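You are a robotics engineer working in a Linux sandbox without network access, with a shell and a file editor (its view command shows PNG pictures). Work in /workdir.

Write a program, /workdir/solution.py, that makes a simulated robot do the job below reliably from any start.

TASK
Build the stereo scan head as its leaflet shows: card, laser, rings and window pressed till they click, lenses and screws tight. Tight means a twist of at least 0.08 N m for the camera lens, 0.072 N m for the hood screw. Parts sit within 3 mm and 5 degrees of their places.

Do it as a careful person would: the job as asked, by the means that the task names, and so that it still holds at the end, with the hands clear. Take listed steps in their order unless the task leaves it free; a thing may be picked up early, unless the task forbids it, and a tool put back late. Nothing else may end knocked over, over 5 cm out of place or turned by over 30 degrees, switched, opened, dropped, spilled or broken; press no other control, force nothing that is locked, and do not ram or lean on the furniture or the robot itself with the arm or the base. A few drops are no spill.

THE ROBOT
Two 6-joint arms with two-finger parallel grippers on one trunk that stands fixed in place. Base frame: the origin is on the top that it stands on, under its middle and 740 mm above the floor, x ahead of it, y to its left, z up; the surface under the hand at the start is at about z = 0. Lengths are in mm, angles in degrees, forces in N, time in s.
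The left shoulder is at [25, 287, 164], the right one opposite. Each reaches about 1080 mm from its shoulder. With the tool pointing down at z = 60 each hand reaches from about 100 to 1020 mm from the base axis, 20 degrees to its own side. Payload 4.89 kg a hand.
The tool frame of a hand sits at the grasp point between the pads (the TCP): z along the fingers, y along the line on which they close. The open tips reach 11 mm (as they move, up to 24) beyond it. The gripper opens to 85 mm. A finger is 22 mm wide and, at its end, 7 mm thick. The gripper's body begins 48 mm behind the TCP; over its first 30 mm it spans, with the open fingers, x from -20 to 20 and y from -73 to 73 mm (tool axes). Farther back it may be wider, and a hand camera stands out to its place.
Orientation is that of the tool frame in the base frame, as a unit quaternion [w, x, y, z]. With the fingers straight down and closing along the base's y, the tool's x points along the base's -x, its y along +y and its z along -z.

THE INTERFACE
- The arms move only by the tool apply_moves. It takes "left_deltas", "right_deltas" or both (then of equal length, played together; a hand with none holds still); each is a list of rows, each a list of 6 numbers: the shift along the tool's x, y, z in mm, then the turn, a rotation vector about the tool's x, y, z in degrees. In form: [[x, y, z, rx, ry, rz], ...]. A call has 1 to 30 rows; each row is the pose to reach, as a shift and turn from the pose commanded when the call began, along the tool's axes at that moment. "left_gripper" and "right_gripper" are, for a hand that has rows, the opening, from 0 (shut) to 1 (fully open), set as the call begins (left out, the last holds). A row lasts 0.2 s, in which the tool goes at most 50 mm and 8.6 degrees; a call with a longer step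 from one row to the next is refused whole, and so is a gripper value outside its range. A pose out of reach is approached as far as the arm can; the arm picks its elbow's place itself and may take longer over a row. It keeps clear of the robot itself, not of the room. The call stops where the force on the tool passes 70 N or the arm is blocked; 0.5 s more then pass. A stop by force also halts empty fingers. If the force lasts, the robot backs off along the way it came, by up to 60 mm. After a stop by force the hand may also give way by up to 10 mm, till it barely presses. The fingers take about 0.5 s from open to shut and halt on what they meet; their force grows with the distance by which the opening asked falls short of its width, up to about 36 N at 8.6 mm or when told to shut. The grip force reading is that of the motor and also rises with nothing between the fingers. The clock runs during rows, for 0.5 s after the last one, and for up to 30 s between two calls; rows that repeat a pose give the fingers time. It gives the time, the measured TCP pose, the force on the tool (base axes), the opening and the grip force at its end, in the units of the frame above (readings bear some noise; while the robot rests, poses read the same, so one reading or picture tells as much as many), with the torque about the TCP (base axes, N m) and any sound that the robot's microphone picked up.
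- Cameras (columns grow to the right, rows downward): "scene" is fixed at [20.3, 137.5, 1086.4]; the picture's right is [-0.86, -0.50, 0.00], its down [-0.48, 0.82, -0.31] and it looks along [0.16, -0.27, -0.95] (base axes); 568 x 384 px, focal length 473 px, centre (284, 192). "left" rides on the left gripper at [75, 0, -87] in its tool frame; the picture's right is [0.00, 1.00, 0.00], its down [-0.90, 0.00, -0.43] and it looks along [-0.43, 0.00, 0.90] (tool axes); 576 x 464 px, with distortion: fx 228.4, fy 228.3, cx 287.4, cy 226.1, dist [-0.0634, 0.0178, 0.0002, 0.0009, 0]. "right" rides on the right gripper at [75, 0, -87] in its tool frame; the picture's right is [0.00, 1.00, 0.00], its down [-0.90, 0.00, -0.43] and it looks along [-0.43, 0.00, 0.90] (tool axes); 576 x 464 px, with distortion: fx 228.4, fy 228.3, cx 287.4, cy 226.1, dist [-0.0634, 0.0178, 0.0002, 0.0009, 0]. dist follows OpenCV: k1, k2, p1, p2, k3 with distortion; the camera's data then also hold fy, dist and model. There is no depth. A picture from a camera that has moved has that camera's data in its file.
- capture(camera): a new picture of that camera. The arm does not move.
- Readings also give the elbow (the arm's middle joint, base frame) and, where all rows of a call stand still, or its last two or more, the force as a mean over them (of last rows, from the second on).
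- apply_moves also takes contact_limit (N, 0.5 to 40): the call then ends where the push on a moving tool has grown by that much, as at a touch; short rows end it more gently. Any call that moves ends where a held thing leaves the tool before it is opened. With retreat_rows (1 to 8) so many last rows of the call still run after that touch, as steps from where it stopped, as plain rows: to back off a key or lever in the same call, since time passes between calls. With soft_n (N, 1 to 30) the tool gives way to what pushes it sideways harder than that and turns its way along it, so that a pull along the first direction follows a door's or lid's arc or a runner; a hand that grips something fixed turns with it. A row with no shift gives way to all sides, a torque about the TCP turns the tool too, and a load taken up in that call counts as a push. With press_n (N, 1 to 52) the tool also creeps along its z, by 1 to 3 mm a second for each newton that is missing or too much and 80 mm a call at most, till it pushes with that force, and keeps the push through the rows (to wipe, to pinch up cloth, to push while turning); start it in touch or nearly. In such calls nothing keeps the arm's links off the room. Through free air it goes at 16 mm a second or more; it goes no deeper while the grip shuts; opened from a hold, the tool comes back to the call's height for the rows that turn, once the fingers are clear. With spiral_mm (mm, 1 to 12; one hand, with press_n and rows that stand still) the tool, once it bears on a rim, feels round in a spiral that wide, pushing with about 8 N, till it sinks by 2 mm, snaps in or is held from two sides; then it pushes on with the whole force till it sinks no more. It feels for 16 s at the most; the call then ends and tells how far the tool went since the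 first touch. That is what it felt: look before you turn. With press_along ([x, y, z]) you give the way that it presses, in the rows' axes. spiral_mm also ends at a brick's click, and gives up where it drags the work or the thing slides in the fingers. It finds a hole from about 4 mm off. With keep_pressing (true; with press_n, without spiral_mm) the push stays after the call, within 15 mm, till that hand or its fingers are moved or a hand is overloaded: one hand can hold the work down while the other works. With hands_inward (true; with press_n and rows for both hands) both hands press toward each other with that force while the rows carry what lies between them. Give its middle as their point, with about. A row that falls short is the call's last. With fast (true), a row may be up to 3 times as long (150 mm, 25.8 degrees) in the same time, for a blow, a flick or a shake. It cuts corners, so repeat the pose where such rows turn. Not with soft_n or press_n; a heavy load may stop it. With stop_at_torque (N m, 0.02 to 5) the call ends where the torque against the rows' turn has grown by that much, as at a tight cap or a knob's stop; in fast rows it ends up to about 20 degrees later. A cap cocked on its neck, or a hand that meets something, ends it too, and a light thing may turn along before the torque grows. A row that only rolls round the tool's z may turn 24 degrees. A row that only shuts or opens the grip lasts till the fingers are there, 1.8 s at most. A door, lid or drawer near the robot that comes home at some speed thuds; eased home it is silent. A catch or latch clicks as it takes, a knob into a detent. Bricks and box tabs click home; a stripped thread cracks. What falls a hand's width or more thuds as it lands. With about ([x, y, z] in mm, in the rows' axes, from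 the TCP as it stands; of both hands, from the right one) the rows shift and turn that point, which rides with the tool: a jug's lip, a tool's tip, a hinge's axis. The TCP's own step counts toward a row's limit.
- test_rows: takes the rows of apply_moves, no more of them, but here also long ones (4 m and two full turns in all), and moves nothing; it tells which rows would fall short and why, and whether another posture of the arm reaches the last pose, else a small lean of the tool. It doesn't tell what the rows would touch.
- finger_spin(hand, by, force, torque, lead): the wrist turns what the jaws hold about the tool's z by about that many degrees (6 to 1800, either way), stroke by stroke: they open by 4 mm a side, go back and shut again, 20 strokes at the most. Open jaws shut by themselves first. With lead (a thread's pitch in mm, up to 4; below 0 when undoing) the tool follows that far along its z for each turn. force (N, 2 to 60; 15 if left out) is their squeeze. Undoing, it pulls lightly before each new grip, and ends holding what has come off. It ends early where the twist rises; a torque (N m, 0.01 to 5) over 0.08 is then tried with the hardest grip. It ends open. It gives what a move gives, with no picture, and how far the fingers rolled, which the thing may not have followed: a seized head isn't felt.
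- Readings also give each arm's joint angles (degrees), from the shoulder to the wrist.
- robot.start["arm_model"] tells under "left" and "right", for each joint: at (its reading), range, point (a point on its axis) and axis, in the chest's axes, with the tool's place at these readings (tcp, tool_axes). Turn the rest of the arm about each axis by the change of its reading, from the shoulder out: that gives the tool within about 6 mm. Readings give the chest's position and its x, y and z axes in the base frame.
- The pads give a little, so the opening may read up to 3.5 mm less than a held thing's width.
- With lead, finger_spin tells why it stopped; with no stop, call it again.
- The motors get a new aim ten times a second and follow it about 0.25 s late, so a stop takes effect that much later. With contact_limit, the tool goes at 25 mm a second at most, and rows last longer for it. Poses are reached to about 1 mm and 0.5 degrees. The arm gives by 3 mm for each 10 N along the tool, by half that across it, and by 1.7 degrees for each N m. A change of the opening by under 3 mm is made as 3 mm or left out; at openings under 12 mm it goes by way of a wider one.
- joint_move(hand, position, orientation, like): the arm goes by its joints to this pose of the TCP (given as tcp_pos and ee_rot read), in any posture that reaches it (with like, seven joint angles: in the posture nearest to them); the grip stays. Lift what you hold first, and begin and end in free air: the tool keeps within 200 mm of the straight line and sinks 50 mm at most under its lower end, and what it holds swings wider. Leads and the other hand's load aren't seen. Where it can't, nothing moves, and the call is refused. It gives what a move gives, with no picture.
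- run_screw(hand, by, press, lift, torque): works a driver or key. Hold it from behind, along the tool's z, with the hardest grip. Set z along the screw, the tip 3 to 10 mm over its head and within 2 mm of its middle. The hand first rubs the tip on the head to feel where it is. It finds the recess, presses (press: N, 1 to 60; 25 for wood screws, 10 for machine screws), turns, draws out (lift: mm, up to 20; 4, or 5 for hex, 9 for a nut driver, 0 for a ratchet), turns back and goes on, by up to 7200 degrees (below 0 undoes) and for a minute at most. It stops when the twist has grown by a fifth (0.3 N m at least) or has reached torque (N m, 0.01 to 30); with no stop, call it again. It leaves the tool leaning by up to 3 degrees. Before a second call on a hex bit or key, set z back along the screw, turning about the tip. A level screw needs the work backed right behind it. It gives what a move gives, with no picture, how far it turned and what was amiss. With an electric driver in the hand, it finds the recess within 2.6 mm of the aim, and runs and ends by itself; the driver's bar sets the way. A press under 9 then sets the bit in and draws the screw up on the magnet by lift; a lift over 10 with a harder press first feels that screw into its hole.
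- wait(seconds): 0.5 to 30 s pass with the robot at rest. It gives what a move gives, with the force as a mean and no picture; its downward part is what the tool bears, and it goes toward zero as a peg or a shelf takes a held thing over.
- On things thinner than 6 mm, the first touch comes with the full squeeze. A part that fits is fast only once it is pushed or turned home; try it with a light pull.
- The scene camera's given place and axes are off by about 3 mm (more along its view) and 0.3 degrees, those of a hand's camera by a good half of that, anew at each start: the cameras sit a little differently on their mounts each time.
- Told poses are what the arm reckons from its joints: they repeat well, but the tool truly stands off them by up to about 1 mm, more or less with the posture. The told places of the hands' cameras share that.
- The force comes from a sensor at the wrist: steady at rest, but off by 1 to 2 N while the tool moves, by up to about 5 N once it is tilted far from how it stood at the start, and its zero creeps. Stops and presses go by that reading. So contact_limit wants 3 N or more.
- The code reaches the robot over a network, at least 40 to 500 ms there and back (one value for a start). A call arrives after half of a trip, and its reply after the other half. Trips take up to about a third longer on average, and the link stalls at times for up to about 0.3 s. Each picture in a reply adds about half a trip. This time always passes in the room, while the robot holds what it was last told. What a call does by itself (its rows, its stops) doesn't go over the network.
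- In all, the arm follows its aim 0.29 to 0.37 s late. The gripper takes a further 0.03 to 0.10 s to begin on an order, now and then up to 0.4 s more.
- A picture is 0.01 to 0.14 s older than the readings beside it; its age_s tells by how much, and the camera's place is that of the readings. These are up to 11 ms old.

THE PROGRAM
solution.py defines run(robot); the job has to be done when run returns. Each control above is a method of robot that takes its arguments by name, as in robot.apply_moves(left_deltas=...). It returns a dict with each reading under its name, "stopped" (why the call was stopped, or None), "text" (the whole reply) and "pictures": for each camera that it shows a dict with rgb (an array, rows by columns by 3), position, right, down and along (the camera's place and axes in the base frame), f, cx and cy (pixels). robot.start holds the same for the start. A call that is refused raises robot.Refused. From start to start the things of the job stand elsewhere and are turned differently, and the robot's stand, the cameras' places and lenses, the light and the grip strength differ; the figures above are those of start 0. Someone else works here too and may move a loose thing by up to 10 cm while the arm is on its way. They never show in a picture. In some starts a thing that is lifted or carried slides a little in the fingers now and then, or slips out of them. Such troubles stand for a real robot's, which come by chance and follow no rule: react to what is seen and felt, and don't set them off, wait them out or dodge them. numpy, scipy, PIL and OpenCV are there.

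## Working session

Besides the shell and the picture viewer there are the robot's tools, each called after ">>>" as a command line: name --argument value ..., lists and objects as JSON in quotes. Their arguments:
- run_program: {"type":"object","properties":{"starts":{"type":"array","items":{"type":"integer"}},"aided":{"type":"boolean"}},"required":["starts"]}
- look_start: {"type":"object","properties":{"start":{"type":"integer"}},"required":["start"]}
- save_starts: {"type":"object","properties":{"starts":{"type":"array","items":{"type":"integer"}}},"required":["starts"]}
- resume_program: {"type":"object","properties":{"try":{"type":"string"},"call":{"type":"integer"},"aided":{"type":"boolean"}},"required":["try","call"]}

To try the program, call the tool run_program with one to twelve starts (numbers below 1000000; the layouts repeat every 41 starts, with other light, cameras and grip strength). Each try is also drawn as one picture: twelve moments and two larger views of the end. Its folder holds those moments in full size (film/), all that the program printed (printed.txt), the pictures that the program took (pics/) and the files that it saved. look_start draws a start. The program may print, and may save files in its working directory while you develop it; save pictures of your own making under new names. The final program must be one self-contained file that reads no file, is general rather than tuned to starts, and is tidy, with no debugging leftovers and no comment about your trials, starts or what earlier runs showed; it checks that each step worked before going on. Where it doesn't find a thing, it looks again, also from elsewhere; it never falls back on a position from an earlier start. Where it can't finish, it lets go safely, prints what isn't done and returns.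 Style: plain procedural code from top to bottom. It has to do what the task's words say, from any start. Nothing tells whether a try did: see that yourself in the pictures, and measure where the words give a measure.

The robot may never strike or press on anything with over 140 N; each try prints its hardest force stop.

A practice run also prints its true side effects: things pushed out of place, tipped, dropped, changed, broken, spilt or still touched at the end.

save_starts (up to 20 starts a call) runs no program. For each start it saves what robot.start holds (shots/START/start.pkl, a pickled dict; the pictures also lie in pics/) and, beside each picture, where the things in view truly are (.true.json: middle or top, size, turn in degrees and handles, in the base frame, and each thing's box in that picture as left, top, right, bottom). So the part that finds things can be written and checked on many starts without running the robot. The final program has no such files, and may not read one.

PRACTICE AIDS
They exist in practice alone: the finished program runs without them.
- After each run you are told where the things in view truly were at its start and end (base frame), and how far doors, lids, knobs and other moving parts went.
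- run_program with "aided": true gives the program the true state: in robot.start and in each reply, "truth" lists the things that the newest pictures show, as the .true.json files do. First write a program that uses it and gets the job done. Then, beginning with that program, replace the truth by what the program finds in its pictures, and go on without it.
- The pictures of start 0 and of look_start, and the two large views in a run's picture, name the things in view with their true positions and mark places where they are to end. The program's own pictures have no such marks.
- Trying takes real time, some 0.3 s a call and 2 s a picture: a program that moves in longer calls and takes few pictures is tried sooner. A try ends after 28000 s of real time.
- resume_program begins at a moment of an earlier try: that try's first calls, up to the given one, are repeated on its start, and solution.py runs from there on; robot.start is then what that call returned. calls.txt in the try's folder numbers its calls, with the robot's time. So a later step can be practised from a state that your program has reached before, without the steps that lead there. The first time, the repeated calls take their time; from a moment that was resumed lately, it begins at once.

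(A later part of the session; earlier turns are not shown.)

```bash
cd /workdir && cat src/c_vision.py src/d_motion.py
```

```text
# ---------------------------------------------------------------- pictures and model fitting

TINTS = {"dark": (-0.33, -0.34, -0.33), "light": (0.33, 0.34, 0.33), "red": (1.0, -1.0, 0.0),
         "blue": (-1.0, 0.0, 1.0), "green": (-0.6, 1.0, -0.4), "yellow": (0.5, 0.5, -1.0)}
mount = {hand: np.eye(4) for hand in HANDS}


def develop(picture, hand, tool, opening):
    """A hand camera's picture, scaled so that the bright bench is neutral and about 1."""
    rgb = picture["rgb"].astype(np.float32)
    upper = rgb[:250:4, ::4].reshape(-1, 3)
    level = upper.sum(1)
    white = np.median(upper[level >= np.percentile(level, 60)], axis=0)
    axes = np.array([picture["right"], picture["down"], picture["along"]], float).T
    return {"hand": hand, "tool": tool, "opening": opening, "rgb": cv2.GaussianBlur(rgb / white, (0, 0), 0.6),
            "told": frame(picture["position"], Rotation.from_matrix(axes).as_matrix()),
            "focal": np.array([picture["f"], picture.get("fy", picture["f"])]),
            "centre": np.array([picture["cx"], picture["cy"]]), "dist": np.array(picture.get("dist", np.zeros(5)))}


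def camera(shot):
    return shot["told"] @ mount[shot["hand"]]


def project(shot, points, eye=None):
    """Pixels of base-frame points; those behind the camera or far off its view land outside."""
    local = carry(inverse(camera(shot) if eye is None else eye), points)
    x, y = np.moveaxis(local[..., :2] / np.maximum(local[..., 2:], 1e-3), -1, 0)
    k1, k2, p1, p2, k3 = shot["dist"]
    square = np.minimum(x * x + y * y, 4.0)
    radial = 1 + square * (k1 + square * (k2 + square * k3))
    bent = np.stack([x * radial + 2 * p1 * x * y + p2 * (square + 2 * x * x),
                     y * radial + p1 * (square + 2 * y * y) + 2 * p2 * x * y], -1)
    return np.clip(bent * shot["focal"] + shot["centre"], -1e4, 1e4)


def sample(image, pixels):
    pixels = pixels.astype(np.float32)
    return cv2.remap(image, pixels[..., 0], pixels[..., 1], cv2.INTER_LINEAR, borderMode=cv2.BORDER_REPLICATE)


def in_view(shot, points, screens=(), border=4):
    """Which points are in the picture and not behind the gripper or one of the screens."""
    pixels = project(shot, points)
    height, width = shot["rgb"].shape[:2]
    seen = (pixels > border).all(1) & (pixels < (width - border, height - border)).all(1)
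    eye = camera(shot)[:3, 3]
    for pose, solids in [(shot["tool"], gripper_solids(shot["opening"])), *screens]:
        back = inverse(pose)
        local_eye, local = carry(back, eye), carry(back, points)
        for solid in solids:
            enter, leave = ray_span(solid, local_eye, local, -1.2)
            seen &= ~((enter < leave) & (leave > 0) & (enter < 1.0))
    return seen


def visible_edges(model, pose, shot, screens=(), spacing=2.0):
    """The model's edge points that this picture should show: points, tangents, normals, colours."""
    eye = carry(inverse(pose), camera(shot)[:3, 3])
    found = []
    for kind, solids in ((outline, model["solids"]), (rim, model.get("marks", ()))):
        for solid in solids:
            if solid["tint"] is None:
                continue
            points, tangents, normals = kind(solid, eye, spacing)
            keep = np.ones(len(points), bool)
            for other in model["solids"]:
                if other is not solid and len(points):
                    enter, leave = ray_span(other, eye, points, 0.15 if kind is rim else -0.1)
                    alike = kind is outline and other["tint"] == solid["tint"]
                    keep &= ~((enter < leave) & ((enter < 1) | alike))
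            colours = np.tile(TINTS[solid["tint"]], (len(points), 1))
            found.append(np.c_[points, tangents, normals, colours][keep])
    edges = np.vstack(found)
    return edges[in_view(shot, carry(pose, edges[:, :3]), screens)] if len(edges) else edges


def match_edges(shot, pose, edges, reach):
    """For each edge point, the nearby step in its colour: pixel, direction across, strength."""
    at = project(shot, carry(pose, edges[:, :3]))
    along = unit(project(shot, carry(pose, edges[:, :3] + 0.1 * edges[:, 3:6])) - at)
    across = np.c_[-along[:, 1], along[:, 0]]
    outward = project(shot, carry(pose, edges[:, :3] + 0.1 * edges[:, 6:9])) - at
    across *= np.where((across * outward).sum(1) < 0, -1, 1)[:, None]
    steps = np.arange(-reach - 1.5, reach + 1.51, 0.5)
    line = at[:, None] + steps[:, None] * across[:, None]
    colour = sum(sample(shot["rgb"], line + side * along[:, None]) for side in (-1, 0, 1)) / 3
    level = (colour * edges[:, None, 9:12]).sum(2)
    drop, steps = level[:, :-4] - level[:, 4:], steps[2:-2]
    peak = (drop[:, 1:-1] >= drop[:, :-2]) & (drop[:, 1:-1] >= drop[:, 2:])
    merit = np.where(peak, drop[:, 1:-1], 0) * np.exp(-0.5 * (steps[1:-1] / reach) ** 2)
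    best, rows = merit.argmax(1) + 1, np.arange(len(at))
    before, top, after = drop[rows, best - 1], drop[rows, best], drop[rows, best + 1]
    offset = steps[best] + 0.25 * np.clip((after - before) / np.maximum(2 * top - before - after, 1e-6), -1, 1)
    return at + offset[:, None] * across, across, np.where(merit.max(1) > 0, top, 0), offset


def fit(model, pose, shots, slack, pivot=None, reaches=(6, 4, 2.5, 2), screens=(), calibrate=False):
    """Move pose till the model's edges lie on those in the pictures.

    slack: how far it may be off, in the axes of pivot (three shifts, three turns). With
    calibrate the camera's place on its mount is refined too. Returns the pose, the share
    of edge points that were found in place, and how many were in view.
    """
    pivot = shift(*pose[:3, 3]) if pivot is None else pivot
    local, hand = inverse(pivot) @ pose, shots[0]["hand"]
    slack = np.r_[slack, 0.4, [2.0, 2.0, 2.0, 0.25, 0.25, 0.25] if calibrate else np.zeros(6)]
    free = np.flatnonzero(slack)
    change = np.r_[np.zeros(7), untwist(mount[hand])]
    share = count = 0
    for reach in reaches:
        pose = pivot @ twist(change[:6]) @ local
        matches = []
        for shot in shots:
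            edges = visible_edges(model, pose, shot, screens)
            if len(edges):
                matches.append((shot, edges[:, :3], *match_edges(shot, pose, edges, reach)))
        count = sum(len(match[1]) for match in matches)
        if count < 8:
            return pose, 0.0, count
        strength = np.concatenate([match[4] for match in matches])
        trust = np.clip(strength / 0.12 - 0.15, 0, 1)

        def misfit(values):
            moved, parts = pivot @ twist(values[:6]) @ local, []
            for shot, points, pixels, across, _, _ in matches:
                eye = shot["told"] @ twist(values[7:]) if calibrate else None
                parts.append(((project(shot, carry(moved, points), eye) - pixels) * across).sum(1))
            return np.concatenate(parts) + values[6]

        error = misfit(change)
        slopes = np.array([misfit(change + 0.01 * np.eye(13)[i]) - error for i in free]).T / 0.01
        step = np.zeros(len(free))
        for scale in (reach / 2, reach / 3, reach / 5, reach / 5):
            weight = trust / (1 + ((error + slopes @ step) / scale) ** 2) ** 2
            normal = slopes.T @ (slopes * weight[:, None]) + np.diag(slack[free] ** -2.0)
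            step = -np.linalg.solve(normal, slopes.T @ (weight * error) + change[free] / slack[free] ** 2)
        change[free] += step
        share = float(np.mean(trust * (np.abs(error + slopes @ step) < 1.0)))
        if calibrate:
            mount[hand] = twist(change[7:])
    return pivot @ twist(change[:6]) @ local, share, count


# ---------------------------------------------------------------- what the program knows

now = {}                                    # the latest readings
aim = {}                                    # the pose last commanded for each tool
held = {hand: None for hand in HANDS}       # the thing in each hand
things = []                                 # kind, pose, state ("loose", "held", "fitted") and grasp
bench = {"fixtures": [], "clutter": None}   # obstacles that are not part of the job
chance = np.random.default_rng(0)


def take_in(reply):
    now.update(reply)
    return reply


def tool(hand):
    w, x, y, z = now[hand + "_ee_rot"]
    return frame(now[hand + "_tcp_pos"], Rotation.from_quat([x, y, z, w]).as_matrix())


def joints(hand):
    return np.delete(np.array(now[hand + "_joint angles"], float), 2)


def opening(hand):
    return float(now[hand + "_width"])


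def pose_of(thing):
    for hand in HANDS:
        if held[hand] is thing:
            return tool(hand) @ thing["grasp"]
    return thing["pose"]


# ---------------------------------------------------------------- the arms
# The left arm is the mirror image of the right one, so the formulas are those of the right.

MIRROR = {"left": np.diag([1.0, -1.0, 1.0, 1.0]), "right": np.eye(4)}
SHOULDER = np.array([60.0, -420.0, 164.0])
UPPER_ARM, FOREARM, SIDESTEP, WRIST, HAND = 425.0, 392.0, 134.0, 100.0, 242.0
JOINT_LOW = np.array([-166, -90, 8, -60, 14, -170])
JOINT_HIGH = np.array([166, 108, 160, 268, 166, 170])
PARKS = np.array([[-35, -15, 85, 70, 90, 0], [-150, 0, 50, 50, 90, 0], [-90, 0, 50, 50, 90, 0]], float)
TRUNK = [drum(84, 0, 60), block(165, 50, 60, 104, x=-25), block(36, 36, 104, 1500)]


def solve_arm(hand, pose):
    """Joint angles that put the tool at pose (elbow up), or None."""
    pose = MIRROR[hand] @ pose @ MIRROR[hand]
    across, along = pose[:3, 0], pose[:3, 2]
    wrist = pose[:3, 3] - HAND * along - SHOULDER
    radius = np.hypot(wrist[0], wrist[1])
    if radius < SIDESTEP + 20:
        return None
    pan = np.arctan2(wrist[1], wrist[0]) - np.arcsin(SIDESTEP / radius)
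    out, side = np.array([np.cos(pan), np.sin(pan), 0]), np.array([-np.sin(pan), np.cos(pan), 0])
    pitch = np.arctan2(-along @ out, -along[2])
    link = np.cos(pitch) * out - np.sin(pitch) * UP
    ahead, high = (wrist - WRIST * link) @ out, (wrist - WRIST * link)[2]
    bend = (ahead ** 2 + high ** 2 - UPPER_ARM ** 2 - FOREARM ** 2) / (2 * UPPER_ARM * FOREARM)
    if abs(bend) > 1:
        return None
    elbow = np.arccos(bend)
    lift = np.arctan2(ahead, high) - np.arctan2(FOREARM * np.sin(elbow), UPPER_ARM + FOREARM * bend)
    roll = np.arctan2(across @ np.cross(link, along), -across @ link)
    angles = np.degrees([pan, lift, elbow, lift + elbow - pitch, np.arccos(np.clip(along @ side, -1, 1)), roll])
    return angles if (angles > JOINT_LOW).all() and (angles < JOINT_HIGH).all() else None


def place_arm(hand, postures):
    """For each row of joint angles: the tool's pose, and the arm's links as balls."""
    pan, lift, elbow, nod, swing, roll = np.radians(np.atleast_2d(postures)).T[..., None]
    out = np.hstack([np.cos(pan), np.sin(pan), 0 * pan])
    side = np.cross(UP, out)
    upper = UPPER_ARM * (np.sin(lift) * out + np.cos(lift) * UP)
    lower = FOREARM * (np.sin(lift + elbow) * out + np.cos(lift + elbow) * UP)
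    pitch = lift + elbow - nod
    link = np.cos(pitch) * out - np.sin(pitch) * UP
    along = np.cos(swing) * side - np.sin(swing) * (np.sin(pitch) * out + np.cos(pitch) * UP)
    across = np.sin(roll) * np.cross(link, along) - np.cos(roll) * link
    first = SHOULDER + upper + lower
    last = first + SIDESTEP * side + WRIST * link
    poses = np.tile(np.eye(4), (len(out), 1, 1))
    poses[:, :3] = np.stack([across, np.cross(along, across), along, last + HAND * along], -1)
    balls = [(SHOULDER + 0 * out - down * UP, 72) for down in (0, 60, 120)]
    balls += [(SHOULDER + step * side, 64) for step in (70, 115, 152)]
    balls += [(SHOULDER + 138 * side + share * upper, 54) for share in np.linspace(0.14, 0.86, 7)]
    balls += [(SHOULDER + step * side + upper, 66) for step in (10, 75, 145)]
    balls += [(SHOULDER + 7 * side + upper + share * lower, 48) for share in np.linspace(0.15, 0.88, 7)]
    balls += [(first + step * side, 46) for step in (-12, 35, 85)]
    balls += [(last + step * link, 46) for step in (-115, -70, -35)]
    balls += [(last + step * along, 44) for step in (-20, 20, 60)]
    centres = np.stack([centre for centre, _ in balls], 1) @ MIRROR[hand][:3, :3]
    return MIRROR[hand] @ poses @ MIRROR[hand], centres, np.array([radius for _, radius in balls], float)


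def arm_balls(hand, postures, width, load=None):
    """Centres and radii of the links, the hand and its load, and the number of link balls."""
    poses, centres, radii = place_arm(hand, postures)
    local = gripper_balls(width)
    if load is not None:
        extra = balls_of(MODELS[load["kind"]])
        local = np.vstack([local, np.c_[carry(load["grasp"], extra[:, :3]), extra[:, 3]]])
    riding = np.einsum("nij,kj->nki", poses[:, :3, :3], local[:, :3]) + poses[:, None, :3, 3]
    return np.concatenate([centres, riding], 1), np.r_[radii, local[:, 3]], len(radii)


def gaps(centres, radii, others, other_radii):
    """Least distance between two sets of balls, for each posture."""
    square = ((centres ** 2).sum(-1)[..., None] + (others ** 2).sum(-1)[..., None, :]
              - 2 * centres @ np.swapaxes(others, -1, -2))
    return (np.sqrt(np.maximum(square, 0)) - radii[:, None] - other_radii).min((-1, -2))


def clearance(hand, postures, width=None, load="held", skip=(), partner="present"):
    """Free space (mm) round the arm in each posture, less the margin that its links need."""
    load = held[hand] if isinstance(load, str) else load
    centres, radii, links = arm_balls(hand, postures, opening(hand) if width is None else width, load)
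    padded = radii + np.where(np.arange(len(radii)) < links, 6, np.clip(radii - 8, 0, 4))
    free = [(centres[:, 3:, 2] - padded[3:] + np.where(radii[3:] < 8, 25, 0)).min(1),
            gaps(centres[:, links - 3:], radii[links - 3:], centres[:, :16], radii[:16]) - 12,
            gaps(centres[:, links:], radii[links:], centres[:, 16:links - 6], radii[16:links - 6]) - 8]
    if partner is not None:
        other = OTHER[hand]
        posture = joints(other) if isinstance(partner, str) else partner
        theirs, their_radii, _ = arm_balls(other, posture, opening(other), held[other])
        free.append(gaps(centres, padded, theirs[0], their_radii) - 12)
    obstacles = [(thing["pose"], MODELS[thing["kind"]]["solids"], 0) for thing in things
                 if thing["state"] in ("loose", "fitted") and not any(thing is s for s in skip)]
    obstacles += [(np.eye(4), TRUNK, 4), *[(pose, solids, 4) for pose, solids in bench["fixtures"]]]
    for pose, solids, margin in obstacles:
        local = carry(inverse(pose), centres[:, 3:])
        free += [(distance_to(solid, local) - padded[3:]).min(1) - margin for solid in solids]
    if bench["clutter"] is not None:
        free.append((clutter_distance(centres[:, 3:]) - padded[3:]).min(1))
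    return np.min(free, axis=0)


def between(start, end, step=3.0):
    return np.linspace(start, end, int(np.abs(end - start).max() / step) + 2)


def plan(hand, goal):
    """Postures from the present one to goal that keep clear of everything, or None."""
    start = joints(hand)
    ends = clearance(hand, np.array([start, goal]))

    def passable(a, b):
        path = between(a, b, 1.5)
        far = [np.abs(path - end).max(1) for end in (start, goal)]
        need = np.minimum(14, np.minimum(*[min(free, 14) - 1.5 + 0.7 * f for free, f in zip(ends, far)]))
        return all((clearance(hand, path[i::4]) >= need[i::4]).all() for i in (2, 0, 1, 3) if len(path) > i)

    if passable(start, goal):
        return [start, goal]
    trees = [[[start]], [[goal]]]
    poses = place_arm(hand, np.array([start, goal]))[0]
    raised = [solve_arm(hand, shift(z=rise) @ pose) for rise in (50, 110, 200) for pose in poses]
    for attempt in range(260):
        if attempt < len(raised):
            via = raised[attempt]
        else:
            via = start + chance.uniform() * (goal - start)
            via += chance.normal(size=6) * (25, 18, 25, 20, 12, 50) * chance.uniform(0.3, 1.5)
            via = np.clip(via - (0, 8, 8, 16, 0, 0), JOINT_LOW, JOINT_HIGH)
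        if via is None or clearance(hand, via)[0] < 14:
            continue
        reached = []
        for tree in trees:
            nearest = sorted(tree, key=lambda branch: np.abs(branch[-1] - via).sum())[:3]
            branch = next((branch for branch in nearest if passable(branch[-1], via)), None)
            if branch is not None:
                tree.append(branch + [via])
                reached.append(tree[-1])
        if len(reached) == 2:
            route = reached[0] + reached[1][-2::-1]
            for i in range(len(route) - 2, 0, -1):
                if passable(route[i - 1], route[i + 1]):
                    del route[i]
            return route
    return None


# ---------------------------------------------------------------- moving

def play(robot, hand, poses, **options):
    """Run the tool through these poses, one row each. Returns the last reply."""
    while poses:
        rows = [untwist(inverse(aim[hand]) @ pose) for pose in poses[:30]]
        wide = [i for i, row in enumerate(rows) if np.linalg.norm(row[3:]) > 150]
        rows = rows[:wide[0]] if wide else rows
        reply = take_in(robot.apply_moves(**{hand + "_deltas": np.round(rows, 3).tolist()}, **options))
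        aim[hand], poses = poses[len(rows) - 1], poses[len(rows):]
        if reply["stopped"] or np.linalg.norm(aim[hand][:3, 3] - tool(hand)[:3, 3]) > 12:
            aim[hand] = tool(hand)
            break
    return reply


def straight(start, end, speed):
    """Poses along the straight line from start to end, at speed (mm/s) or a little less."""
    change = untwist(inverse(start) @ end)
    count = int(max(np.linalg.norm(change[:3]) / (0.2 * speed), np.linalg.norm(change[3:]) / 8)) + 1
    return [start @ twist(change * (i + 1) / count) for i in range(count)]


def glide(robot, hand, goal, speed=120, **options):
    return play(robot, hand, straight(aim[hand], goal, speed), **options)


def arrived(hand, goal):
    error = untwist(inverse(goal) @ tool(hand))
    return np.linalg.norm(error[:3]) < 4 and np.linalg.norm(error[3:]) < 2


def follow(robot, hand, route, last):
    """Go through the postures of a route, easing in and out, and end at the pose last."""
    dense = np.vstack([between(a, b, 0.5) for a, b in zip(route, route[1:])])
    poses = place_arm(hand, dense)[0]
    turned = Rotation.from_matrix(np.swapaxes(poses[:-1, :3, :3], 1, 2) @ poses[1:, :3, :3]).magnitude()
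    effort = np.maximum.reduce([np.linalg.norm(np.diff(poses[:, :3, 3], axis=0), axis=1) / 40,
                                np.degrees(turned) / 7.2, np.abs(np.diff(dense, axis=0)).max(1) / 10])
    done = np.r_[0, np.cumsum(effort)]
    pace = np.ones(int(np.ceil(done[-1])) + 2)
    pace[[0, -1]] = 0.4
    marks = np.cumsum(pace)[:-1] / pace.sum() * done[-1]
    stops = np.array([np.interp(marks, done, column) for column in dense.T]).T
    play(robot, hand, [*place_arm(hand, stops)[0], last])


def travel(robot, hand, goal):
    """Take the tool to the pose goal by a free way; the other arm steps aside if it must."""
    posture = solve_arm(hand, goal)
    if posture is None:
        raise Trouble(f"the {hand} hand cannot reach a pose")
    for _ in range(3):
        give_way(robot, OTHER[hand], [posture])
        route = plan(hand, posture)
        if route is None:
            park(robot, OTHER[hand], PARKS[1])
            route = plan(hand, posture)
        if route is None:
            break
        follow(robot, hand, route, goal)
        if arrived(hand, goal):
            return
        aim[hand] = tool(hand)
        glide(robot, hand, shift(z=30) @ aim[hand])
    raise Trouble(f"the {hand} hand finds no free way")


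def park(robot, hand, posture=PARKS[0]):
    if np.abs(joints(hand) - posture).max() < 3:
        return
    route = plan(hand, posture)
    if route is None:
        raise Trouble(f"the {hand} hand finds no way aside")
    follow(robot, hand, route, place_arm(hand, posture)[0][0])


def room_left(hand, posture, postures):
    """How far this arm, in posture, stays from the other one in its postures."""
    mine, radii, _ = arm_balls(hand, posture, 85)
    theirs, their_radii, _ = arm_balls(OTHER[hand], np.array(postures), 85)
    return gaps(theirs, their_radii, mine[0], radii).min()


def give_way(robot, hand, postures):
    """Park this arm if it stands where the other one, in these postures, has to be."""
    way = np.vstack([between(joints(OTHER[hand]), postures[0], 8), postures])
    if room_left(hand, joints(hand), way) < 50:
        room = [min(room_left(hand, posture, way), 50) for posture in PARKS]
        park(robot, hand, PARKS[int(np.argmax(room))])


def set_grip(robot, hand, width):
    """Open or shut the fingers to width (mm) and wait till they are there."""
    return play(robot, hand, [aim[hand]], **{hand + "_gripper": float(np.clip(width / 85, 0, 1))})


def snap(robot, hand):
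    picture = robot.capture(camera=hand)["pictures"][hand]
    return develop(picture, hand, tool(hand), opening(hand))
```

```bash
cd /workdir && cat dev/lib.py dev/dbg.py dev/x1.py solution.py; cat runs/007_start8/log.txt | cut -c1-330 | tail -120
```

```text
import glob,pickle,json,sys,os,time
for _f in sorted(glob.glob('/workdir/src/*.py')): exec(compile(open(_f).read(),_f,'exec'))
np.set_printoptions(precision=2, suppress=True, linewidth=170)
def grid(ims,n,path='/workdir/v/a.png'):
    h=max(i.shape[0] for i in ims); w=max(i.shape[1] for i in ims)
    ims=[cv2.copyMakeBorder(i,0,h-i.shape[0],0,w-i.shape[1],cv2.BORDER_CONSTANT) for i in ims]
    while len(ims)%n: ims.append(np.zeros_like(ims[0]))
    cv2.imwrite(path,np.vstack([np.hstack(ims[i:i+n]) for i in range(0,len(ims),n)])[...,::-1])
def u8(shot): return np.clip(shot['rgb']*225,0,255).astype(np.uint8)
def overlay(shot,items,s=3,half=None,at=None,screens=()):
    pts=[]
    for model,pose in items:
        e=visible_edges(model,pose,shot,screens)
        if len(e): pts.append(project(shot,carry(pose,e[:,:3])))
    im=u8(shot); H,W=im.shape[:2]
    al=np.vstack(pts) if pts else np.array([[W/2,H/2]])
    if at is not None: al=project(shot,np.atleast_2d(at))
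    if half is None: lo=np.maximum(al.min(0)-12,0).astype(int); hi=np.minimum(al.max(0)+12,(W,H)).astype(int)
    else:
        c=np.clip((al.min(0)+al.max(0))/2,half,np.array((W,H))-half); lo=(c-half).astype(int); hi=lo+2*np.array(half)
    im=cv2.resize(im[lo[1]:hi[1],lo[0]:hi[0]],None,fx=s,fy=s,interpolation=cv2.INTER_CUBIC)
    for k,P in enumerate(pts):
        for p in P: cv2.circle(im,tuple((((p-lo+0.5)*s-0.5)*16).astype(int)),16,[(255,0,255),(0,255,0),(0,255,255)][k%3],-1,cv2.LINE_AA,4)
    return im
def rect(shot,T,xr,yr,s,tick=10):
    xs=np.arange(xr[0],xr[1],1/s); ys=np.arange(yr[1],yr[0],-1/s)
    X=np.stack(np.broadcast_arrays(xs[None,:],ys[:,None],0.),-1)
    uv=project(shot,carry(T,X)).astype(np.float32)
    im=cv2.remap(u8(shot),uv[...,0],uv[...,1],cv2.INTER_CUBIC)
    if tick:
        for x in range(-600,600,tick):
            for y in range(-600,600,tick):
                if xr[0]<=x<xr[1] and yr[0]<y<=yr[1]: cv2.circle(im,(int((x-xr[0])*s),int((yr[1]-y)*s)),3 if (x%50==0 and y%50==0) else 1,(255,0,255),-1)
    return im
def oldshots(run):
    return [dict(develop(s['pic'],s['hand'],frame(*s['pose']),85),tag=s['tag']) for s in pickle.load(open(f'/workdir/runs/{run}/shots.pkl','rb'))]
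def lsh(run,n=None):
    run=sorted(glob.glob(f'/workdir/runs/{run}*'))[-1]
    out=[]
    for f in sorted(glob.glob(run+'/sh/*.pkl')):
        if n is not None and int(f[-8:-4]) not in n: continue
        s=pickle.load(open(f,'rb')); s['rgb']=s['rgb'].astype(np.float32); out.append(s)
    return out
"""development wrapper: logging robot, truth helpers"""
exec(open('/workdir/dev/lib.py').read())
NAMES={'scan head chassis':'chassis','copper heat sink':'sink','camera module':'module','scan head hood':'hood','circuit card':'card','laser module':'laser','camera lens':'lens','lamp ring':'ring','laser window':'window','cross screwdriver':'driver','hood screw':'screw','card and screw holder':'holder'}
STD=('clock','left_tcp','right_tcp','left_ee','right_ee','left_ft','right_ft','left_wrist','right_wrist','left_width','right_width','left_finger','right_finger','left_joint','right_joint','left_elbow','right_elbow','chest','left joints allow','right joints allow')
LOG=open('log.txt','a',buffering=1)
def log(*a): print(*a,file=LOG)
SHOTS=[]; TRUTH={}
class Spy:
    def __init__(s,r): s.r=r; s.start=r.start; s.Refused=r.Refused; s.n=0
    def __getattr__(s,name):
        f=getattr(s.r,name)
        def call(**k):
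            s.n+=1; r=f(**k)
            if 'truth' in r: TRUTH['last']=r['truth']
            if name in('capture','test_rows'): return r
            hs=[h for h in HANDS if h+'_deltas' in k or k.get('hand')==h] or HANDS
            extra=' | '.join(l for l in r['text'].split('\n') if not l.startswith(STD) and not l.startswith('truth'))
            opts={a:(len(b) if a.endswith('deltas') else b) for a,b in k.items()}
            log(f"#{s.n} {r['clock']} {name} {opts}",*[f"{h[0]}:{r[h+'_tcp_pos']} F{r[h+'_ft_force']} w{r[h+'_width']}" for h in hs],extra,'STOP:'+str(r['stopped']) if r['stopped'] else '')
            return r
        return call
_snap=snap
def snap(robot,hand):
    s=_snap(robot,hand); s['n']=robot.n; s['tools']={h:tool(h) for h in HANDS}; s['openings']={h:opening(h) for h in HANDS}
    s['by']=sys._getframe(1).f_code.co_name; s['truth']=TRUTH.get('last'); s['mount']={h:mount[h].copy() for h in HANDS}
    os.makedirs('sh',exist_ok=True); pickle.dump(dict(s,rgb=s['rgb'].astype(np.float16)),open(f"sh/{robot.n:04d}.pkl",'wb'))
    log(f"#{robot.n} snap {hand} by {s['by']}")
    return s
def fmt(T): return f"{T[:3,3]} z{T[:3,2].round(3).tolist()} yaw {heading(T[:3,0]):.1f}"
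def truth_of(start):
    seen={}
    for c in ['scene','left','right']:
        for t in json.load(open(f'/workdir/shots/{start}/pics/000_{c}.true.json'))['things']: seen[(t['name'],tuple(t['centre']))]=t
    return list(seen.values())
def wedge(x,y,yaw):
    T=shift(x,y,0)@turn(z=yaw+90)
    return (T@shift(-96.5,0,0)@turn(y=27),[block(20,420,0,297,x=10)])
def save_state(robot,tag):
    pickle.dump(dict(n=robot.n,things=things,held={h:next((i for i,t in enumerate(things) if t is held[h]),None) for h in HANDS},mount=mount,aim=aim,bench=bench),open(f'state_{tag}.pkl','wb')); log('STATE',tag,'call',robot.n)
def load_state(robot,path):
    d=pickle.load(open(path,'rb')); things[:]=d['things']; mount.update(d['mount']); aim.update(d['aim']); bench.update(d['bench']); robot.n=d['n']
    for h in HANDS: held[h]=None if d['held'][h] is None else things[d['held'][h]]
GR={'card':(17,5.6,-2.0),'sink':(16,25,0),'module':(14,29,0),'hood':(18,58,0),'ring':(1.5,52,0),'window':(3,26,0),'laser':(26,20,0),'lens':(27,27,0),'screw':(19,9,0)}
def top_grasp(kind,yaw):
    tip,w,off=GR[kind]
    return shift(0,off,tip+tip_reach(w))@turn(z=yaw)@turn(y=180)
def T_(kind,i=0): return [t for t in things if t['kind']==kind][i]
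def screens(*skip): return [(pose_of(t),MODELS[t['kind']]['solids']) for t in things if not any(t is s for s in skip) and t['kind']!='leaflet']
def refit(t,shots,slack=(3,3,0,0,0,4),reaches=(8,5,3,2)):
    T,sh,n=fit(MODELS[t['kind']],t['pose'],shots,slack,reaches=reaches,screens=screens(t))
    log('  refit',t['kind'],'moved',untwist(inverse(t['pose'])@T),round(sh,2),n,fmt(T)); t['pose']=T
def inhand(h,shot,slack=(2,0.3,1,0.5,3,1)):
    t=held[h]; T,sh,n=fit(MODELS[t['kind']],shot['tool']@t['grasp'],[shot],slack,pivot=shot['tool']@shift(z=15),reaches=(6,4,2,2))
    g=inverse(shot['tool'])@T; log('  inhand',t['kind'],untwist(g@inverse(t['grasp'])),g[:3,3],round(sh,2),n); return g
def pick(robot,h,t,yaw):
    w=GR[t['kind']][1]; G=top_grasp(t['kind'],yaw)
    set_grip(robot,h,w+16)
    travel(robot,h,shift(z=45)@t['pose']@G); refit(t,[snap(robot,h)],(3,3,0,0,0,4 if t['kind'] not in('ring','window') else 0))
    glide(robot,h,t['pose']@G); set_grip(robot,h,0)
    g=inverse(tool(h))@t['pose']; log('  grasp err',untwist(g@G)); g2=inverse(G); g2[[0,2],3]=g[[0,2],3]
    t['grasp']=g2; t['state']='held'; held[h]=t
    glide(robot,h,shift(z=55)@aim[h],80); inhand(h,snap(robot,h))
def insert(robot,h,place,depth,force=0,base='chassis',off=(0,0)):
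    t=held[h]; C=T_(base); G=inverse(t['grasp'])
    travel(robot,h,shift(z=depth+35)@C['pose']@place@G); s=snap(robot,h); inhand(h,s); refit(C,[s],(2,2,0,0,0,2),(4,3,2))
    goal=C['pose']@shift(*off)@place@G
    glide(robot,h,shift(z=depth+12)@goal); glide(robot,h,shift(z=depth+2)@goal,25); log('  err',tool(h)[:3,3]-goal[:3,3]); snap(robot,h)
    r=glide(robot,h,shift(z=-1)@goal,10,contact_limit=4); log('  err',tool(h)[:3,3]-goal[:3,3]); snap(robot,h)
    if tool(h)[2,3]-goal[2,3]>depth-2:
        r=play(robot,h,[aim[h]]*3,press_n=max(force,10),spiral_mm=3); aim[h]=tool(h); log('  err',tool(h)[:3,3]-goal[:3,3])
    elif force:
        r=play(robot,h,[aim[h]]*10,press_n=force); aim[h]=tool(h); log('  err',tool(h)[:3,3]-goal[:3,3])
    take_in(robot.wait(seconds=0.5)); snap(robot,h)
    set_grip(robot,h,GR[t['kind']][1]+6); held[h]=None; t['state']='fitted'; t['pose']=C['pose']@place
    glide(robot,h,shift(z=50)@aim[h]); s=snap(robot,h); refit(C,[s],(2,2,0,0,0,2),(4,3,2)); t['pose']=C['pose']@place; refit(t,[s],(.3,.3,3,0,0,1))
def setup(robot,start):
    take_in(robot.start)
    for h in HANDS: aim[h]=tool(h)
    for t in truth_of(start):
        k=NAMES.get(t['name']); x,y,z=t['centre']
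        if t['name']=='scan head leaflet': bench['fixtures']=[wedge(x,y,t['yaw'])]
        if not k: continue
        if k=='driver': P=shift(x,y,15)@turn(z=t['yaw'])@turn(y=-87)@shift(z=-95)
        elif t['tilt']>45:
            L={'laser':42,'lens':41,'screw':26}[k]; P=shift(x,y,z)@turn(z=t['yaw']+(0 if k=='laser' else 180))@turn(y=t['tilt'])@shift(z=-L/2)
        else: P=shift(x,y,t['foot_top_z'][0])@turn(z=t['yaw']+(90 if k=='sink' else 0))
        things.append(dict(kind=k,state='loose',pose=P))
    if not any(t['kind']=='holder' for t in things): things.append(dict(kind='holder',state='loose',pose=T_('card')['pose']@shift(0,-22,-4)))
def calib(robot,h):
    C=T_('chassis'); shots=[]
    for yaw,back,z in [(0,60,70),(90,0,80),(-90,0,80),(-170 if h=='left' else 170,0,80)]:
        travel(robot,h,fingers_down((*C['pose'][:2,3],z),yaw)@shift(x=-back)); shots.append(snap(robot,h))
    C['pose'],sh,n=fit(MODELS['chassis'],C['pose'],shots,[3,3,0,0,0,2],reaches=(10,7,4,3,2,2),calibrate=True); log('calib',h,sh,fmt(C['pose']),untwist(mount[h]))
exec(open('/workdir/dev/dbg.py').read()); exec(open('/workdir/dev/x1.py').read())
def run(robot):
    robot=Spy(robot); setup(robot,8)
    calib(robot,'left'); calib(robot,'right'); save_state(robot,'cal')
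    pick(robot,'right',T_('card'),0); insert(robot,'right',shift(0,SLOT_Y,6),8,25)
    pick(robot,'left',T_('sink'),90); insert(robot,'left',shift(*SINK_AT,6)@turn(z=180),8)
    save_state(robot,'sink')
    for i in (0,1):
        t=T_('module',i); t['pose']=t['pose']@turn(z=-90*round((heading(t['pose'][:3,0])+60)/90))
        pick(robot,'left',t,0); insert(robot,'left',shift(CAMERA_X*(2*i-1),0,6),8,off=(0.8*i,0.8*i))
    save_state(robot,'mod')
  refit card moved [ 0.27  0.67  0.    0.    0.   -0.31] 0.55 88 [ 435.67 -304.26    4.  ] z[0.0, 0.0, 1.0] yaw -89.3
#26 65.8 apply_moves {'right_deltas': 2} r:[433.5, -304.4, 45.5] F[-0.3, 0.0, 0.6] w22.0  
#27 67.1 apply_moves {'right_deltas': 1, 'right_gripper': 0.0} r:[433.8, -304.4, 45.7] F[1.1, -0.2, 1.4] w5.6 left_mean force: [-0.16, -0.43, -0.41] | right_mean force: [0.59, 0.07, 0.83] 
  grasp err [ 0.12 -0.13  0.27  0.16  0.   -0.04]
#28 68.7 apply_moves {'right_deltas': 4} r:[433.7, -304.4, 100.1] F[0.6, 0.1, 0.0] w5.6  
#29 snap right by pick
  inhand card [ 0.33 -0.31  0.07 -0.01 -0.22 -0.82] [ 0.32  1.7  41.77] 0.53 61
#30 72.0 apply_moves {'right_deltas': 10} r:[336.3, -96.8, 90.6] F[0.2, 0.3, 0.4] w5.6  
#31 snap right by insert
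  inhand card [ 0.22 -0.   -0.    0.26  0.03  0.14] [ 0.36  1.81 41.71] 0.49 60
  refit chassis moved [-0.08  0.21  0.    0.    0.    0.02] 0.93 358 [319.08 -95.69   0.  ] z[0.0, 0.0, 1.0] yaw -91.2
#32 73.5 apply_moves {'right_deltas': 1} r:[336.5, -96.6, 67.9] F[-0.1, 0.2, 0.2] w5.6  
#33 74.9 apply_moves {'right_deltas': 3} r:[336.7, -96.7, 57.6] F[-0.3, 0.4, 0.0] w5.6  
  err [ 0.33 -0.52  9.89]
#34 snap right by insert
#35 76.9 apply_moves {'right_deltas': 6, 'contact_limit': 4} r:[337.2, -96.6, 52.5] F[0.7, 0.6, -1.3] w5.6 stopped in row 5 (right hand): the force on the tool changed by as much as was asked; the commanded pose now lies on the row's line, as far along as the tool got STOP:stopped in row 5 (right hand): the force on the tool cha
  err [ 0.83 -0.42  4.79]
#36 snap right by insert
#37 80.1 apply_moves {'right_deltas': 10, 'press_n': 25} r:[337.4, -96.5, 47.2] F[-3.3, -4.8, 24.8] w5.6 left_mean force: [-0.17, -0.4, -0.38] | right_mean force: [-2.48, -4.06, 19.4] | heard: snap 
  err [ 1.03 -0.32 -0.51]
#38 81.3 wait {'seconds': 0.5} l:[430.9, 515.5, 466.3] F[-0.1, -0.4, -0.5] w85.2 r:[337.4, -96.5, 47.2] F[-3.1, -4.5, 24.3] w5.6 left_mean force: [-0.16, -0.4, -0.4] | right_mean force: [-3.18, -4.89, 24.5] 
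#39 snap right by insert
#40 83.7 apply_moves {'right_deltas': 1, 'right_gripper': 0.13647058823529412} r:[337.4, -96.5, 47.3] F[-0.8, 0.5, 0.3] w12.0 left_mean force: [-0.17, -0.42, -0.4] | right_mean force: [-0.5, 0.57, 0.33] 
#41 85.1 apply_moves {'right_deltas': 3} r:[336.5, -96.3, 88.2] F[0.0, 0.1, -0.3] w12.0  
#42 snap right by insert
  refit chassis moved [ 0.05 -0.02  0.    0.    0.   -0.03] 0.89 340 [319.06 -95.74   0.  ] z[0.0, 0.0, 1.0] yaw -91.3
  refit card moved [-0.01  0.39  0.53  0.    0.   -0.68] 0.46 75 [338.75 -96.16   6.53] z[0.0, 0.0, 1.0] yaw -91.9
#43 86.9 apply_moves {'left_deltas': 1, 'left_gripper': 0.4823529411764706} l:[431.0, 515.4, 466.2] F[-0.3, -0.4, -0.3] w41.6 left_mean force: [-0.16, -0.39, -0.39] | right_mean force: [0.15, 0.06, -0.04] 
#44 94.7 apply_moves {'right_deltas': 30} r:[178.0, -908.3, 432.5] F[0.9, 0.2, -0.2] w12.0  
#45 98.4 apply_moves {'right_deltas': 13} r:[-217.3, -736.4, 591.2] F[0.2, 0.1, 0.4] w12.0  
#46 105.3 apply_moves {'left_deltas': 30} l:[84.1, -236.8, 88.1] F[0.2, -0.1, 0.4] w41.6  
#47 106.5 apply_moves {'left_deltas': 2} l:[84.2, -236.8, 118.7] F[-0.5, -0.1, 0.1] w41.6  
#48 108.0 apply_moves {'left_deltas': 3} l:[88.7, -235.3, 85.7] F[-0.5, -0.6, 0.6] w41.6  
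#49 snap left by pick
  refit sink moved [ 0.67  0.46  0.    0.    0.   -0.02] 0.32 238 [  87.98 -236.81    0.  ] z[0.0, 0.0, 1.0] yaw -126.0
#50 109.6 apply_moves {'left_deltas': 2} l:[88.3, -236.3, 40.7] F[0.1, -0.5, 0.3] w41.6  
#51 110.8 apply_moves {'left_deltas': 1, 'left_gripper': 0.0} l:[88.3, -236.2, 40.9] F[0.5, -0.3, 0.3] w24.8 left_mean force: [0.34, -0.21, 0.56] | right_mean force: [0.2, 0.33, 0.32] 
  grasp err [-0.1  -0.67  0.81 -0.36 -0.   -0.24]
#52 112.5 apply_moves {'left_deltas': 4} l:[88.0, -236.6, 95.7] F[0.4, -0.3, -0.9] w24.8  
#53 snap left by pick
  inhand sink [-0.46  0.01  0.19  0.01 -0.23 -0.06] [-0.72  0.01 41.1 ] 0.29 137
#54 118.3 apply_moves {'left_deltas': 23} l:[312.1, -73.8, 89.7] F[-0.8, -0.5, -0.8] w24.8  
#55 snap left by insert
  inhand sink [-1.4   0.06 -0.09 -0.06  2.39  0.16] [ 0.21  0.11 40.78] 0.21 131
  refit chassis moved [0.18 0.76 0.   0.   0.   0.1 ] 0.77 406 [319.82 -95.93   0.  ] z[0.0, 0.0, 1.0] yaw -91.2
#56 119.8 apply_moves {'left_deltas': 1} l:[312.0, -73.6, 66.7] F[-0.3, -0.4, -0.6] w24.8  
#57 121.0 apply_moves {'left_deltas': 2} l:[312.5, -73.5, 57.0] F[-0.3, -0.1, -0.5] w24.8  
  err [ 0.14  0.28 10.1 ]
#58 snap left by insert
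#59 122.9 apply_moves {'left_deltas': 6, 'contact_limit': 4} l:[311.9, -73.8, 53.8] F[-0.6, -0.3, -0.2] w24.8 stopped in row 4 (left hand): the force on the tool changed by as much as was asked; the commanded pose now lies on the row's line, as far along as the tool got STOP:stopped in row 4 (left hand): the force on the tool ch
  err [-0.46 -0.02  6.9 ]
#60 snap left by insert
#61 126.3 apply_moves {'left_deltas': 3, 'press_n': 10, 'spiral_mm': 3} l:[312.9, -74.1, 46.6] F[-0.5, -0.1, 0.8] w24.8 left_mean force: [-1.93, 0.75, 5.85] | right_mean force: [0.23, 0.44, 0.32] | the left tool went since the first touch: [0.5, -0.1, -7.2] | stopped in row 3 (left hand): it sank and bears again, or is held from
  err [ 0.54 -0.32 -0.3 ]
#62 127.5 wait {'seconds': 0.5} l:[312.9, -74.1, 46.6] F[-0.1, 0.2, 0.1] w24.8 r:[-217.3, -736.5, 591.1] F[0.2, 0.2, 0.5] w12.0 left_mean force: [-0.26, -0.06, 0.2] | right_mean force: [0.23, 0.39, 0.33] 
#63 snap left by insert
#64 129.5 apply_moves {'left_deltas': 1, 'left_gripper': 0.36470588235294116} l:[312.9, -74.1, 46.6] F[-0.2, -0.1, -0.1] w30.8 left_mean force: [-0.33, -0.21, -0.18] | right_mean force: [0.29, 0.4, 0.32] 
#65 130.9 apply_moves {'left_deltas': 3} l:[312.8, -73.9, 96.6] F[-0.4, -0.5, -0.6] w31.2  
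#66 snap left by insert
  refit chassis moved [0.28 0.38 0.   0.   0.   0.51] 0.63 397 [320.19 -96.22   0.  ] z[0.0, 0.0, 1.0] yaw -90.6
  refit sink moved [ 0.09 -0.05 -1.87  0.    0.    0.04] 0.2 213 [312.49 -74.04   4.13] z[0.0, 0.0, 1.0] yaw 89.4
STATE sink call 66
#67 132.6 apply_moves {'left_deltas': 1, 'left_gripper': 0.5294117647058824} l:[312.9, -74.0, 96.5] F[-0.3, -0.9, -0.5] w45.2 left_mean force: [-0.21, -0.71, -0.58] | right_mean force: [0.29, 0.42, 0.3] 
#68 137.9 apply_moves {'left_deltas': 22} l:[255.8, 57.0, 86.0] F[-0.3, -0.1, 0.1] w45.2  
#69 139.3 apply_moves {'left_deltas': 3} l:[247.9, 71.0, 82.8] F[0.0, -0.5, 0.0] w45.2  
#70 snap left by pick
  refit module moved [ 0.69 -0.27  0.    0.    0.   -0.11] 0.85 98 [248.59  70.55   0.  ] z[0.0, 0.0, 1.0] yaw -16.1
#71 140.9 apply_moves {'left_deltas': 2} l:[248.2, 70.7, 38.0] F[-0.3, 0.0, 0.0] w44.8  
#72 142.8 apply_moves {'left_deltas': 1, 'left_gripper': 0.0} l:[248.1, 70.8, 38.1] F[0.0, -0.1, 0.9] w28.8 left_mean force: [-0.21, -0.04, 0.61] | right_mean force: [0.32, 0.47, 0.32] 
  grasp err [-0.54 -0.1   0.28 -0.23  0.03 -0.21]
#73 144.4 apply_moves {'left_deltas': 4} l:[248.7, 70.8, 93.0] F[-0.1, -0.9, -0.9] w28.8  
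#74 snap left by pick
  inhand module [-0.22 -0.13  0.12  0.11 -0.13 -0.14] [-0.83 -0.2  38.22] 0.62 32
#75 148.4 apply_moves {'left_deltas': 14} l:[321.5, -27.3, 87.0] F[-0.7, -0.3, -0.1] w28.8  
#76 snap left by insert
  inhand module [ 0.38 -0.04 -0.4   0.   -1.08  0.06] [-0.85 -0.05 37.68] 1.0 47
  refit chassis moved [-0.11  0.54  0.    0.    0.   -0.79] 0.89 189 [320.74 -96.11   0.  ] z[0.0, 0.0, 1.0] yaw -91.4
#77 149.8 apply_moves {'left_deltas': 1} l:[322.7, -27.6, 64.3] F[-0.4, -0.7, -0.2] w28.8  
#78 151.1 apply_moves {'left_deltas': 2} l:[322.5, -27.5, 53.8] F[-0.2, 0.2, -0.4] w28.8  
  err [0.05 0.12 9.7 ]
#79 snap left by insert
#80 153.6 apply_moves {'left_deltas': 6, 'contact_limit': 4} l:[322.7, -27.8, 44.1] F[-0.1, -0.2, 0.3] w28.8 stopped in row 6 (left hand): the force on the tool changed by as much as was asked; the commanded pose now lies on the row's line, as far along as the tool got STOP:stopped in row 6 (left hand): the force on the tool cha
  err [ 0.25 -0.18 -0.  ]
#81 snap left by insert
#82 155.2 wait {'seconds': 0.5} l:[322.7, -27.8, 44.1] F[-0.2, -0.1, 0.3] w28.8 r:[-217.3, -736.6, 591.1] F[0.3, 0.4, 0.8] w12.0 left_mean force: [-0.12, -0.34, 0.14] | right_mean force: [0.31, 0.49, 0.35] 
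#83 snap left by insert
#84 156.7 apply_moves {'left_deltas': 1, 'left_gripper': 0.4117647058823529} l:[322.7, -27.8, 44.0] F[-0.1, -0.2, 0.0] w34.8 left_mean force: [-0.1, -0.33, -0.05] | right_mean force: [0.29, 0.48, 0.38] 
#85 158.2 apply_moves {'left_deltas': 3} l:[322.5, -27.4, 94.3] F[-0.1, -0.1, -0.4] w34.8  
#86 snap left by insert
  refit chassis moved [0.58 0.16 0.   0.   0.   0.05] 0.89 190 [320.89 -96.7    0.  ] z[0.0, 0.0, 1.0] yaw -91.4
  refit module moved [-0.08  0.1  -1.08  0.    0.   -0.11] 0.96 76 [322.63 -28.64   4.92] z[0.0, 0.0, 1.0] yaw -91.5
#87 159.8 apply_moves {'left_deltas': 1, 'left_gripper': 0.5294117647058824} l:[322.5, -27.4, 94.1] F[-0.2, 0.1, -0.5] w44.8 left_mean force: [-0.09, 0.0, -0.59] | right_mean force: [0.25, 0.47, 0.41] 
#88 163.1 apply_moves {'left_deltas': 12} l:[191.0, -18.6, 83.4] F[-0.6, -0.2, -0.1] w44.8  
#89 snap left by pick
  refit module moved [0.58 0.07 0.   0.   0.   0.14] 0.82 98 [191.56 -19.19   0.  ] z[0.0, 0.0, 1.0] yaw -25.9
#90 164.7 apply_moves {'left_deltas': 2} l:[191.3, -19.1, 38.4] F[-0.3, -0.3, 0.0] w44.8  
#91 166.6 apply_moves {'left_deltas': 1, 'left_gripper': 0.0} l:[191.2, -19.1, 38.4] F[-0.7, -0.5, -0.1] w28.8 left_mean force: [-0.46, -0.24, 0.0] | right_mean force: [0.36, 0.46, 0.41] 
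  grasp err [-0.36  0.08  0.58  0.03 -0.36 -0.38]
#92 168.2 apply_moves {'left_deltas': 4} l:[191.6, -18.6, 93.2] F[-0.4, 0.0, -0.9] w28.8  
#93 snap left by pick
  inhand module [-0.42 -0.13 -0.11  0.13 -0.05 -0.27] [-1.06 -0.22 38.29] 0.78 32
#94 171.8 apply_moves {'left_deltas': 12} l:[319.1, -163.8, 87.1] F[-0.8, -0.5, -0.3] w28.8  
#95 snap left by insert
  inhand module [-0.24 -0.03 -0.26  0.03 -0.37  0.01] [-1.09 -0.05 38.13] 0.84 32
  refit chassis moved [-0.29  0.02  0.    0.    0.    0.04] 0.9 218 [320.91 -96.41   0.  ] z[0.0, 0.0, 1.0] yaw -91.3
#96 173.2 apply_moves {'left_deltas': 1} l:[320.1, -164.2, 63.9] F[0.0, -0.2, -0.4] w28.8  
#97 174.7 apply_moves {'left_deltas': 3} l:[319.7, -164.3, 54.3] F[-1.0, -0.1, -0.1] w28.8  
  err [-0.41  0.31  9.9 ]
#98 snap left by insert
#99 177.2 apply_moves {'left_deltas': 6, 'contact_limit': 4} l:[319.6, -164.4, 44.4] F[-0.3, 0.0, 0.8] w28.8 stopped in row 6 (left hand): the force on the tool changed by as much as was asked; the commanded pose now lies on the row's line, as far along as the tool got STOP:stopped in row 6 (left hand): the force on the tool cha
  err [-0.51  0.21  0.  ]
#100 snap left by insert
#101 178.7 wait {'seconds': 0.5} l:[319.6, -164.3, 44.4] F[-0.5, 0.2, 0.8] w28.8 r:[-217.3, -736.6, 591.1] F[0.2, 0.2, 0.1] w12.0 left_mean force: [-0.45, -0.03, 0.61] | right_mean force: [0.33, 0.32, 0.29] 
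#102 snap left by insert
#103 180.3 apply_moves {'left_deltas': 1, 'left_gripper': 0.4117647058823529} l:[319.6, -164.3, 44.3] F[-0.4, 0.1, 0.5] w34.8 left_mean force: [-0.42, 0.0, 0.43] | right_mean force: [0.3, 0.3, 0.31] 
#104 181.8 apply_moves {'left_deltas': 3} l:[319.5, -164.2, 93.9] F[-0.4, -0.4, -0.6] w34.8  
#105 snap left by insert
  refit chassis moved [-0.1   0.03  0.    0.    0.    0.03] 0.95 250 [320.94 -96.31   0.  ] z[0.0, 0.0, 1.0] yaw -91.3
  refit module moved [-0.04  0.16  0.21  0.    0.   -0.22] 0.95 78 [ 319.54 -164.26    6.21] z[0.0, 0.0, 1.0] yaw -91.5
STATE mod call 105
```

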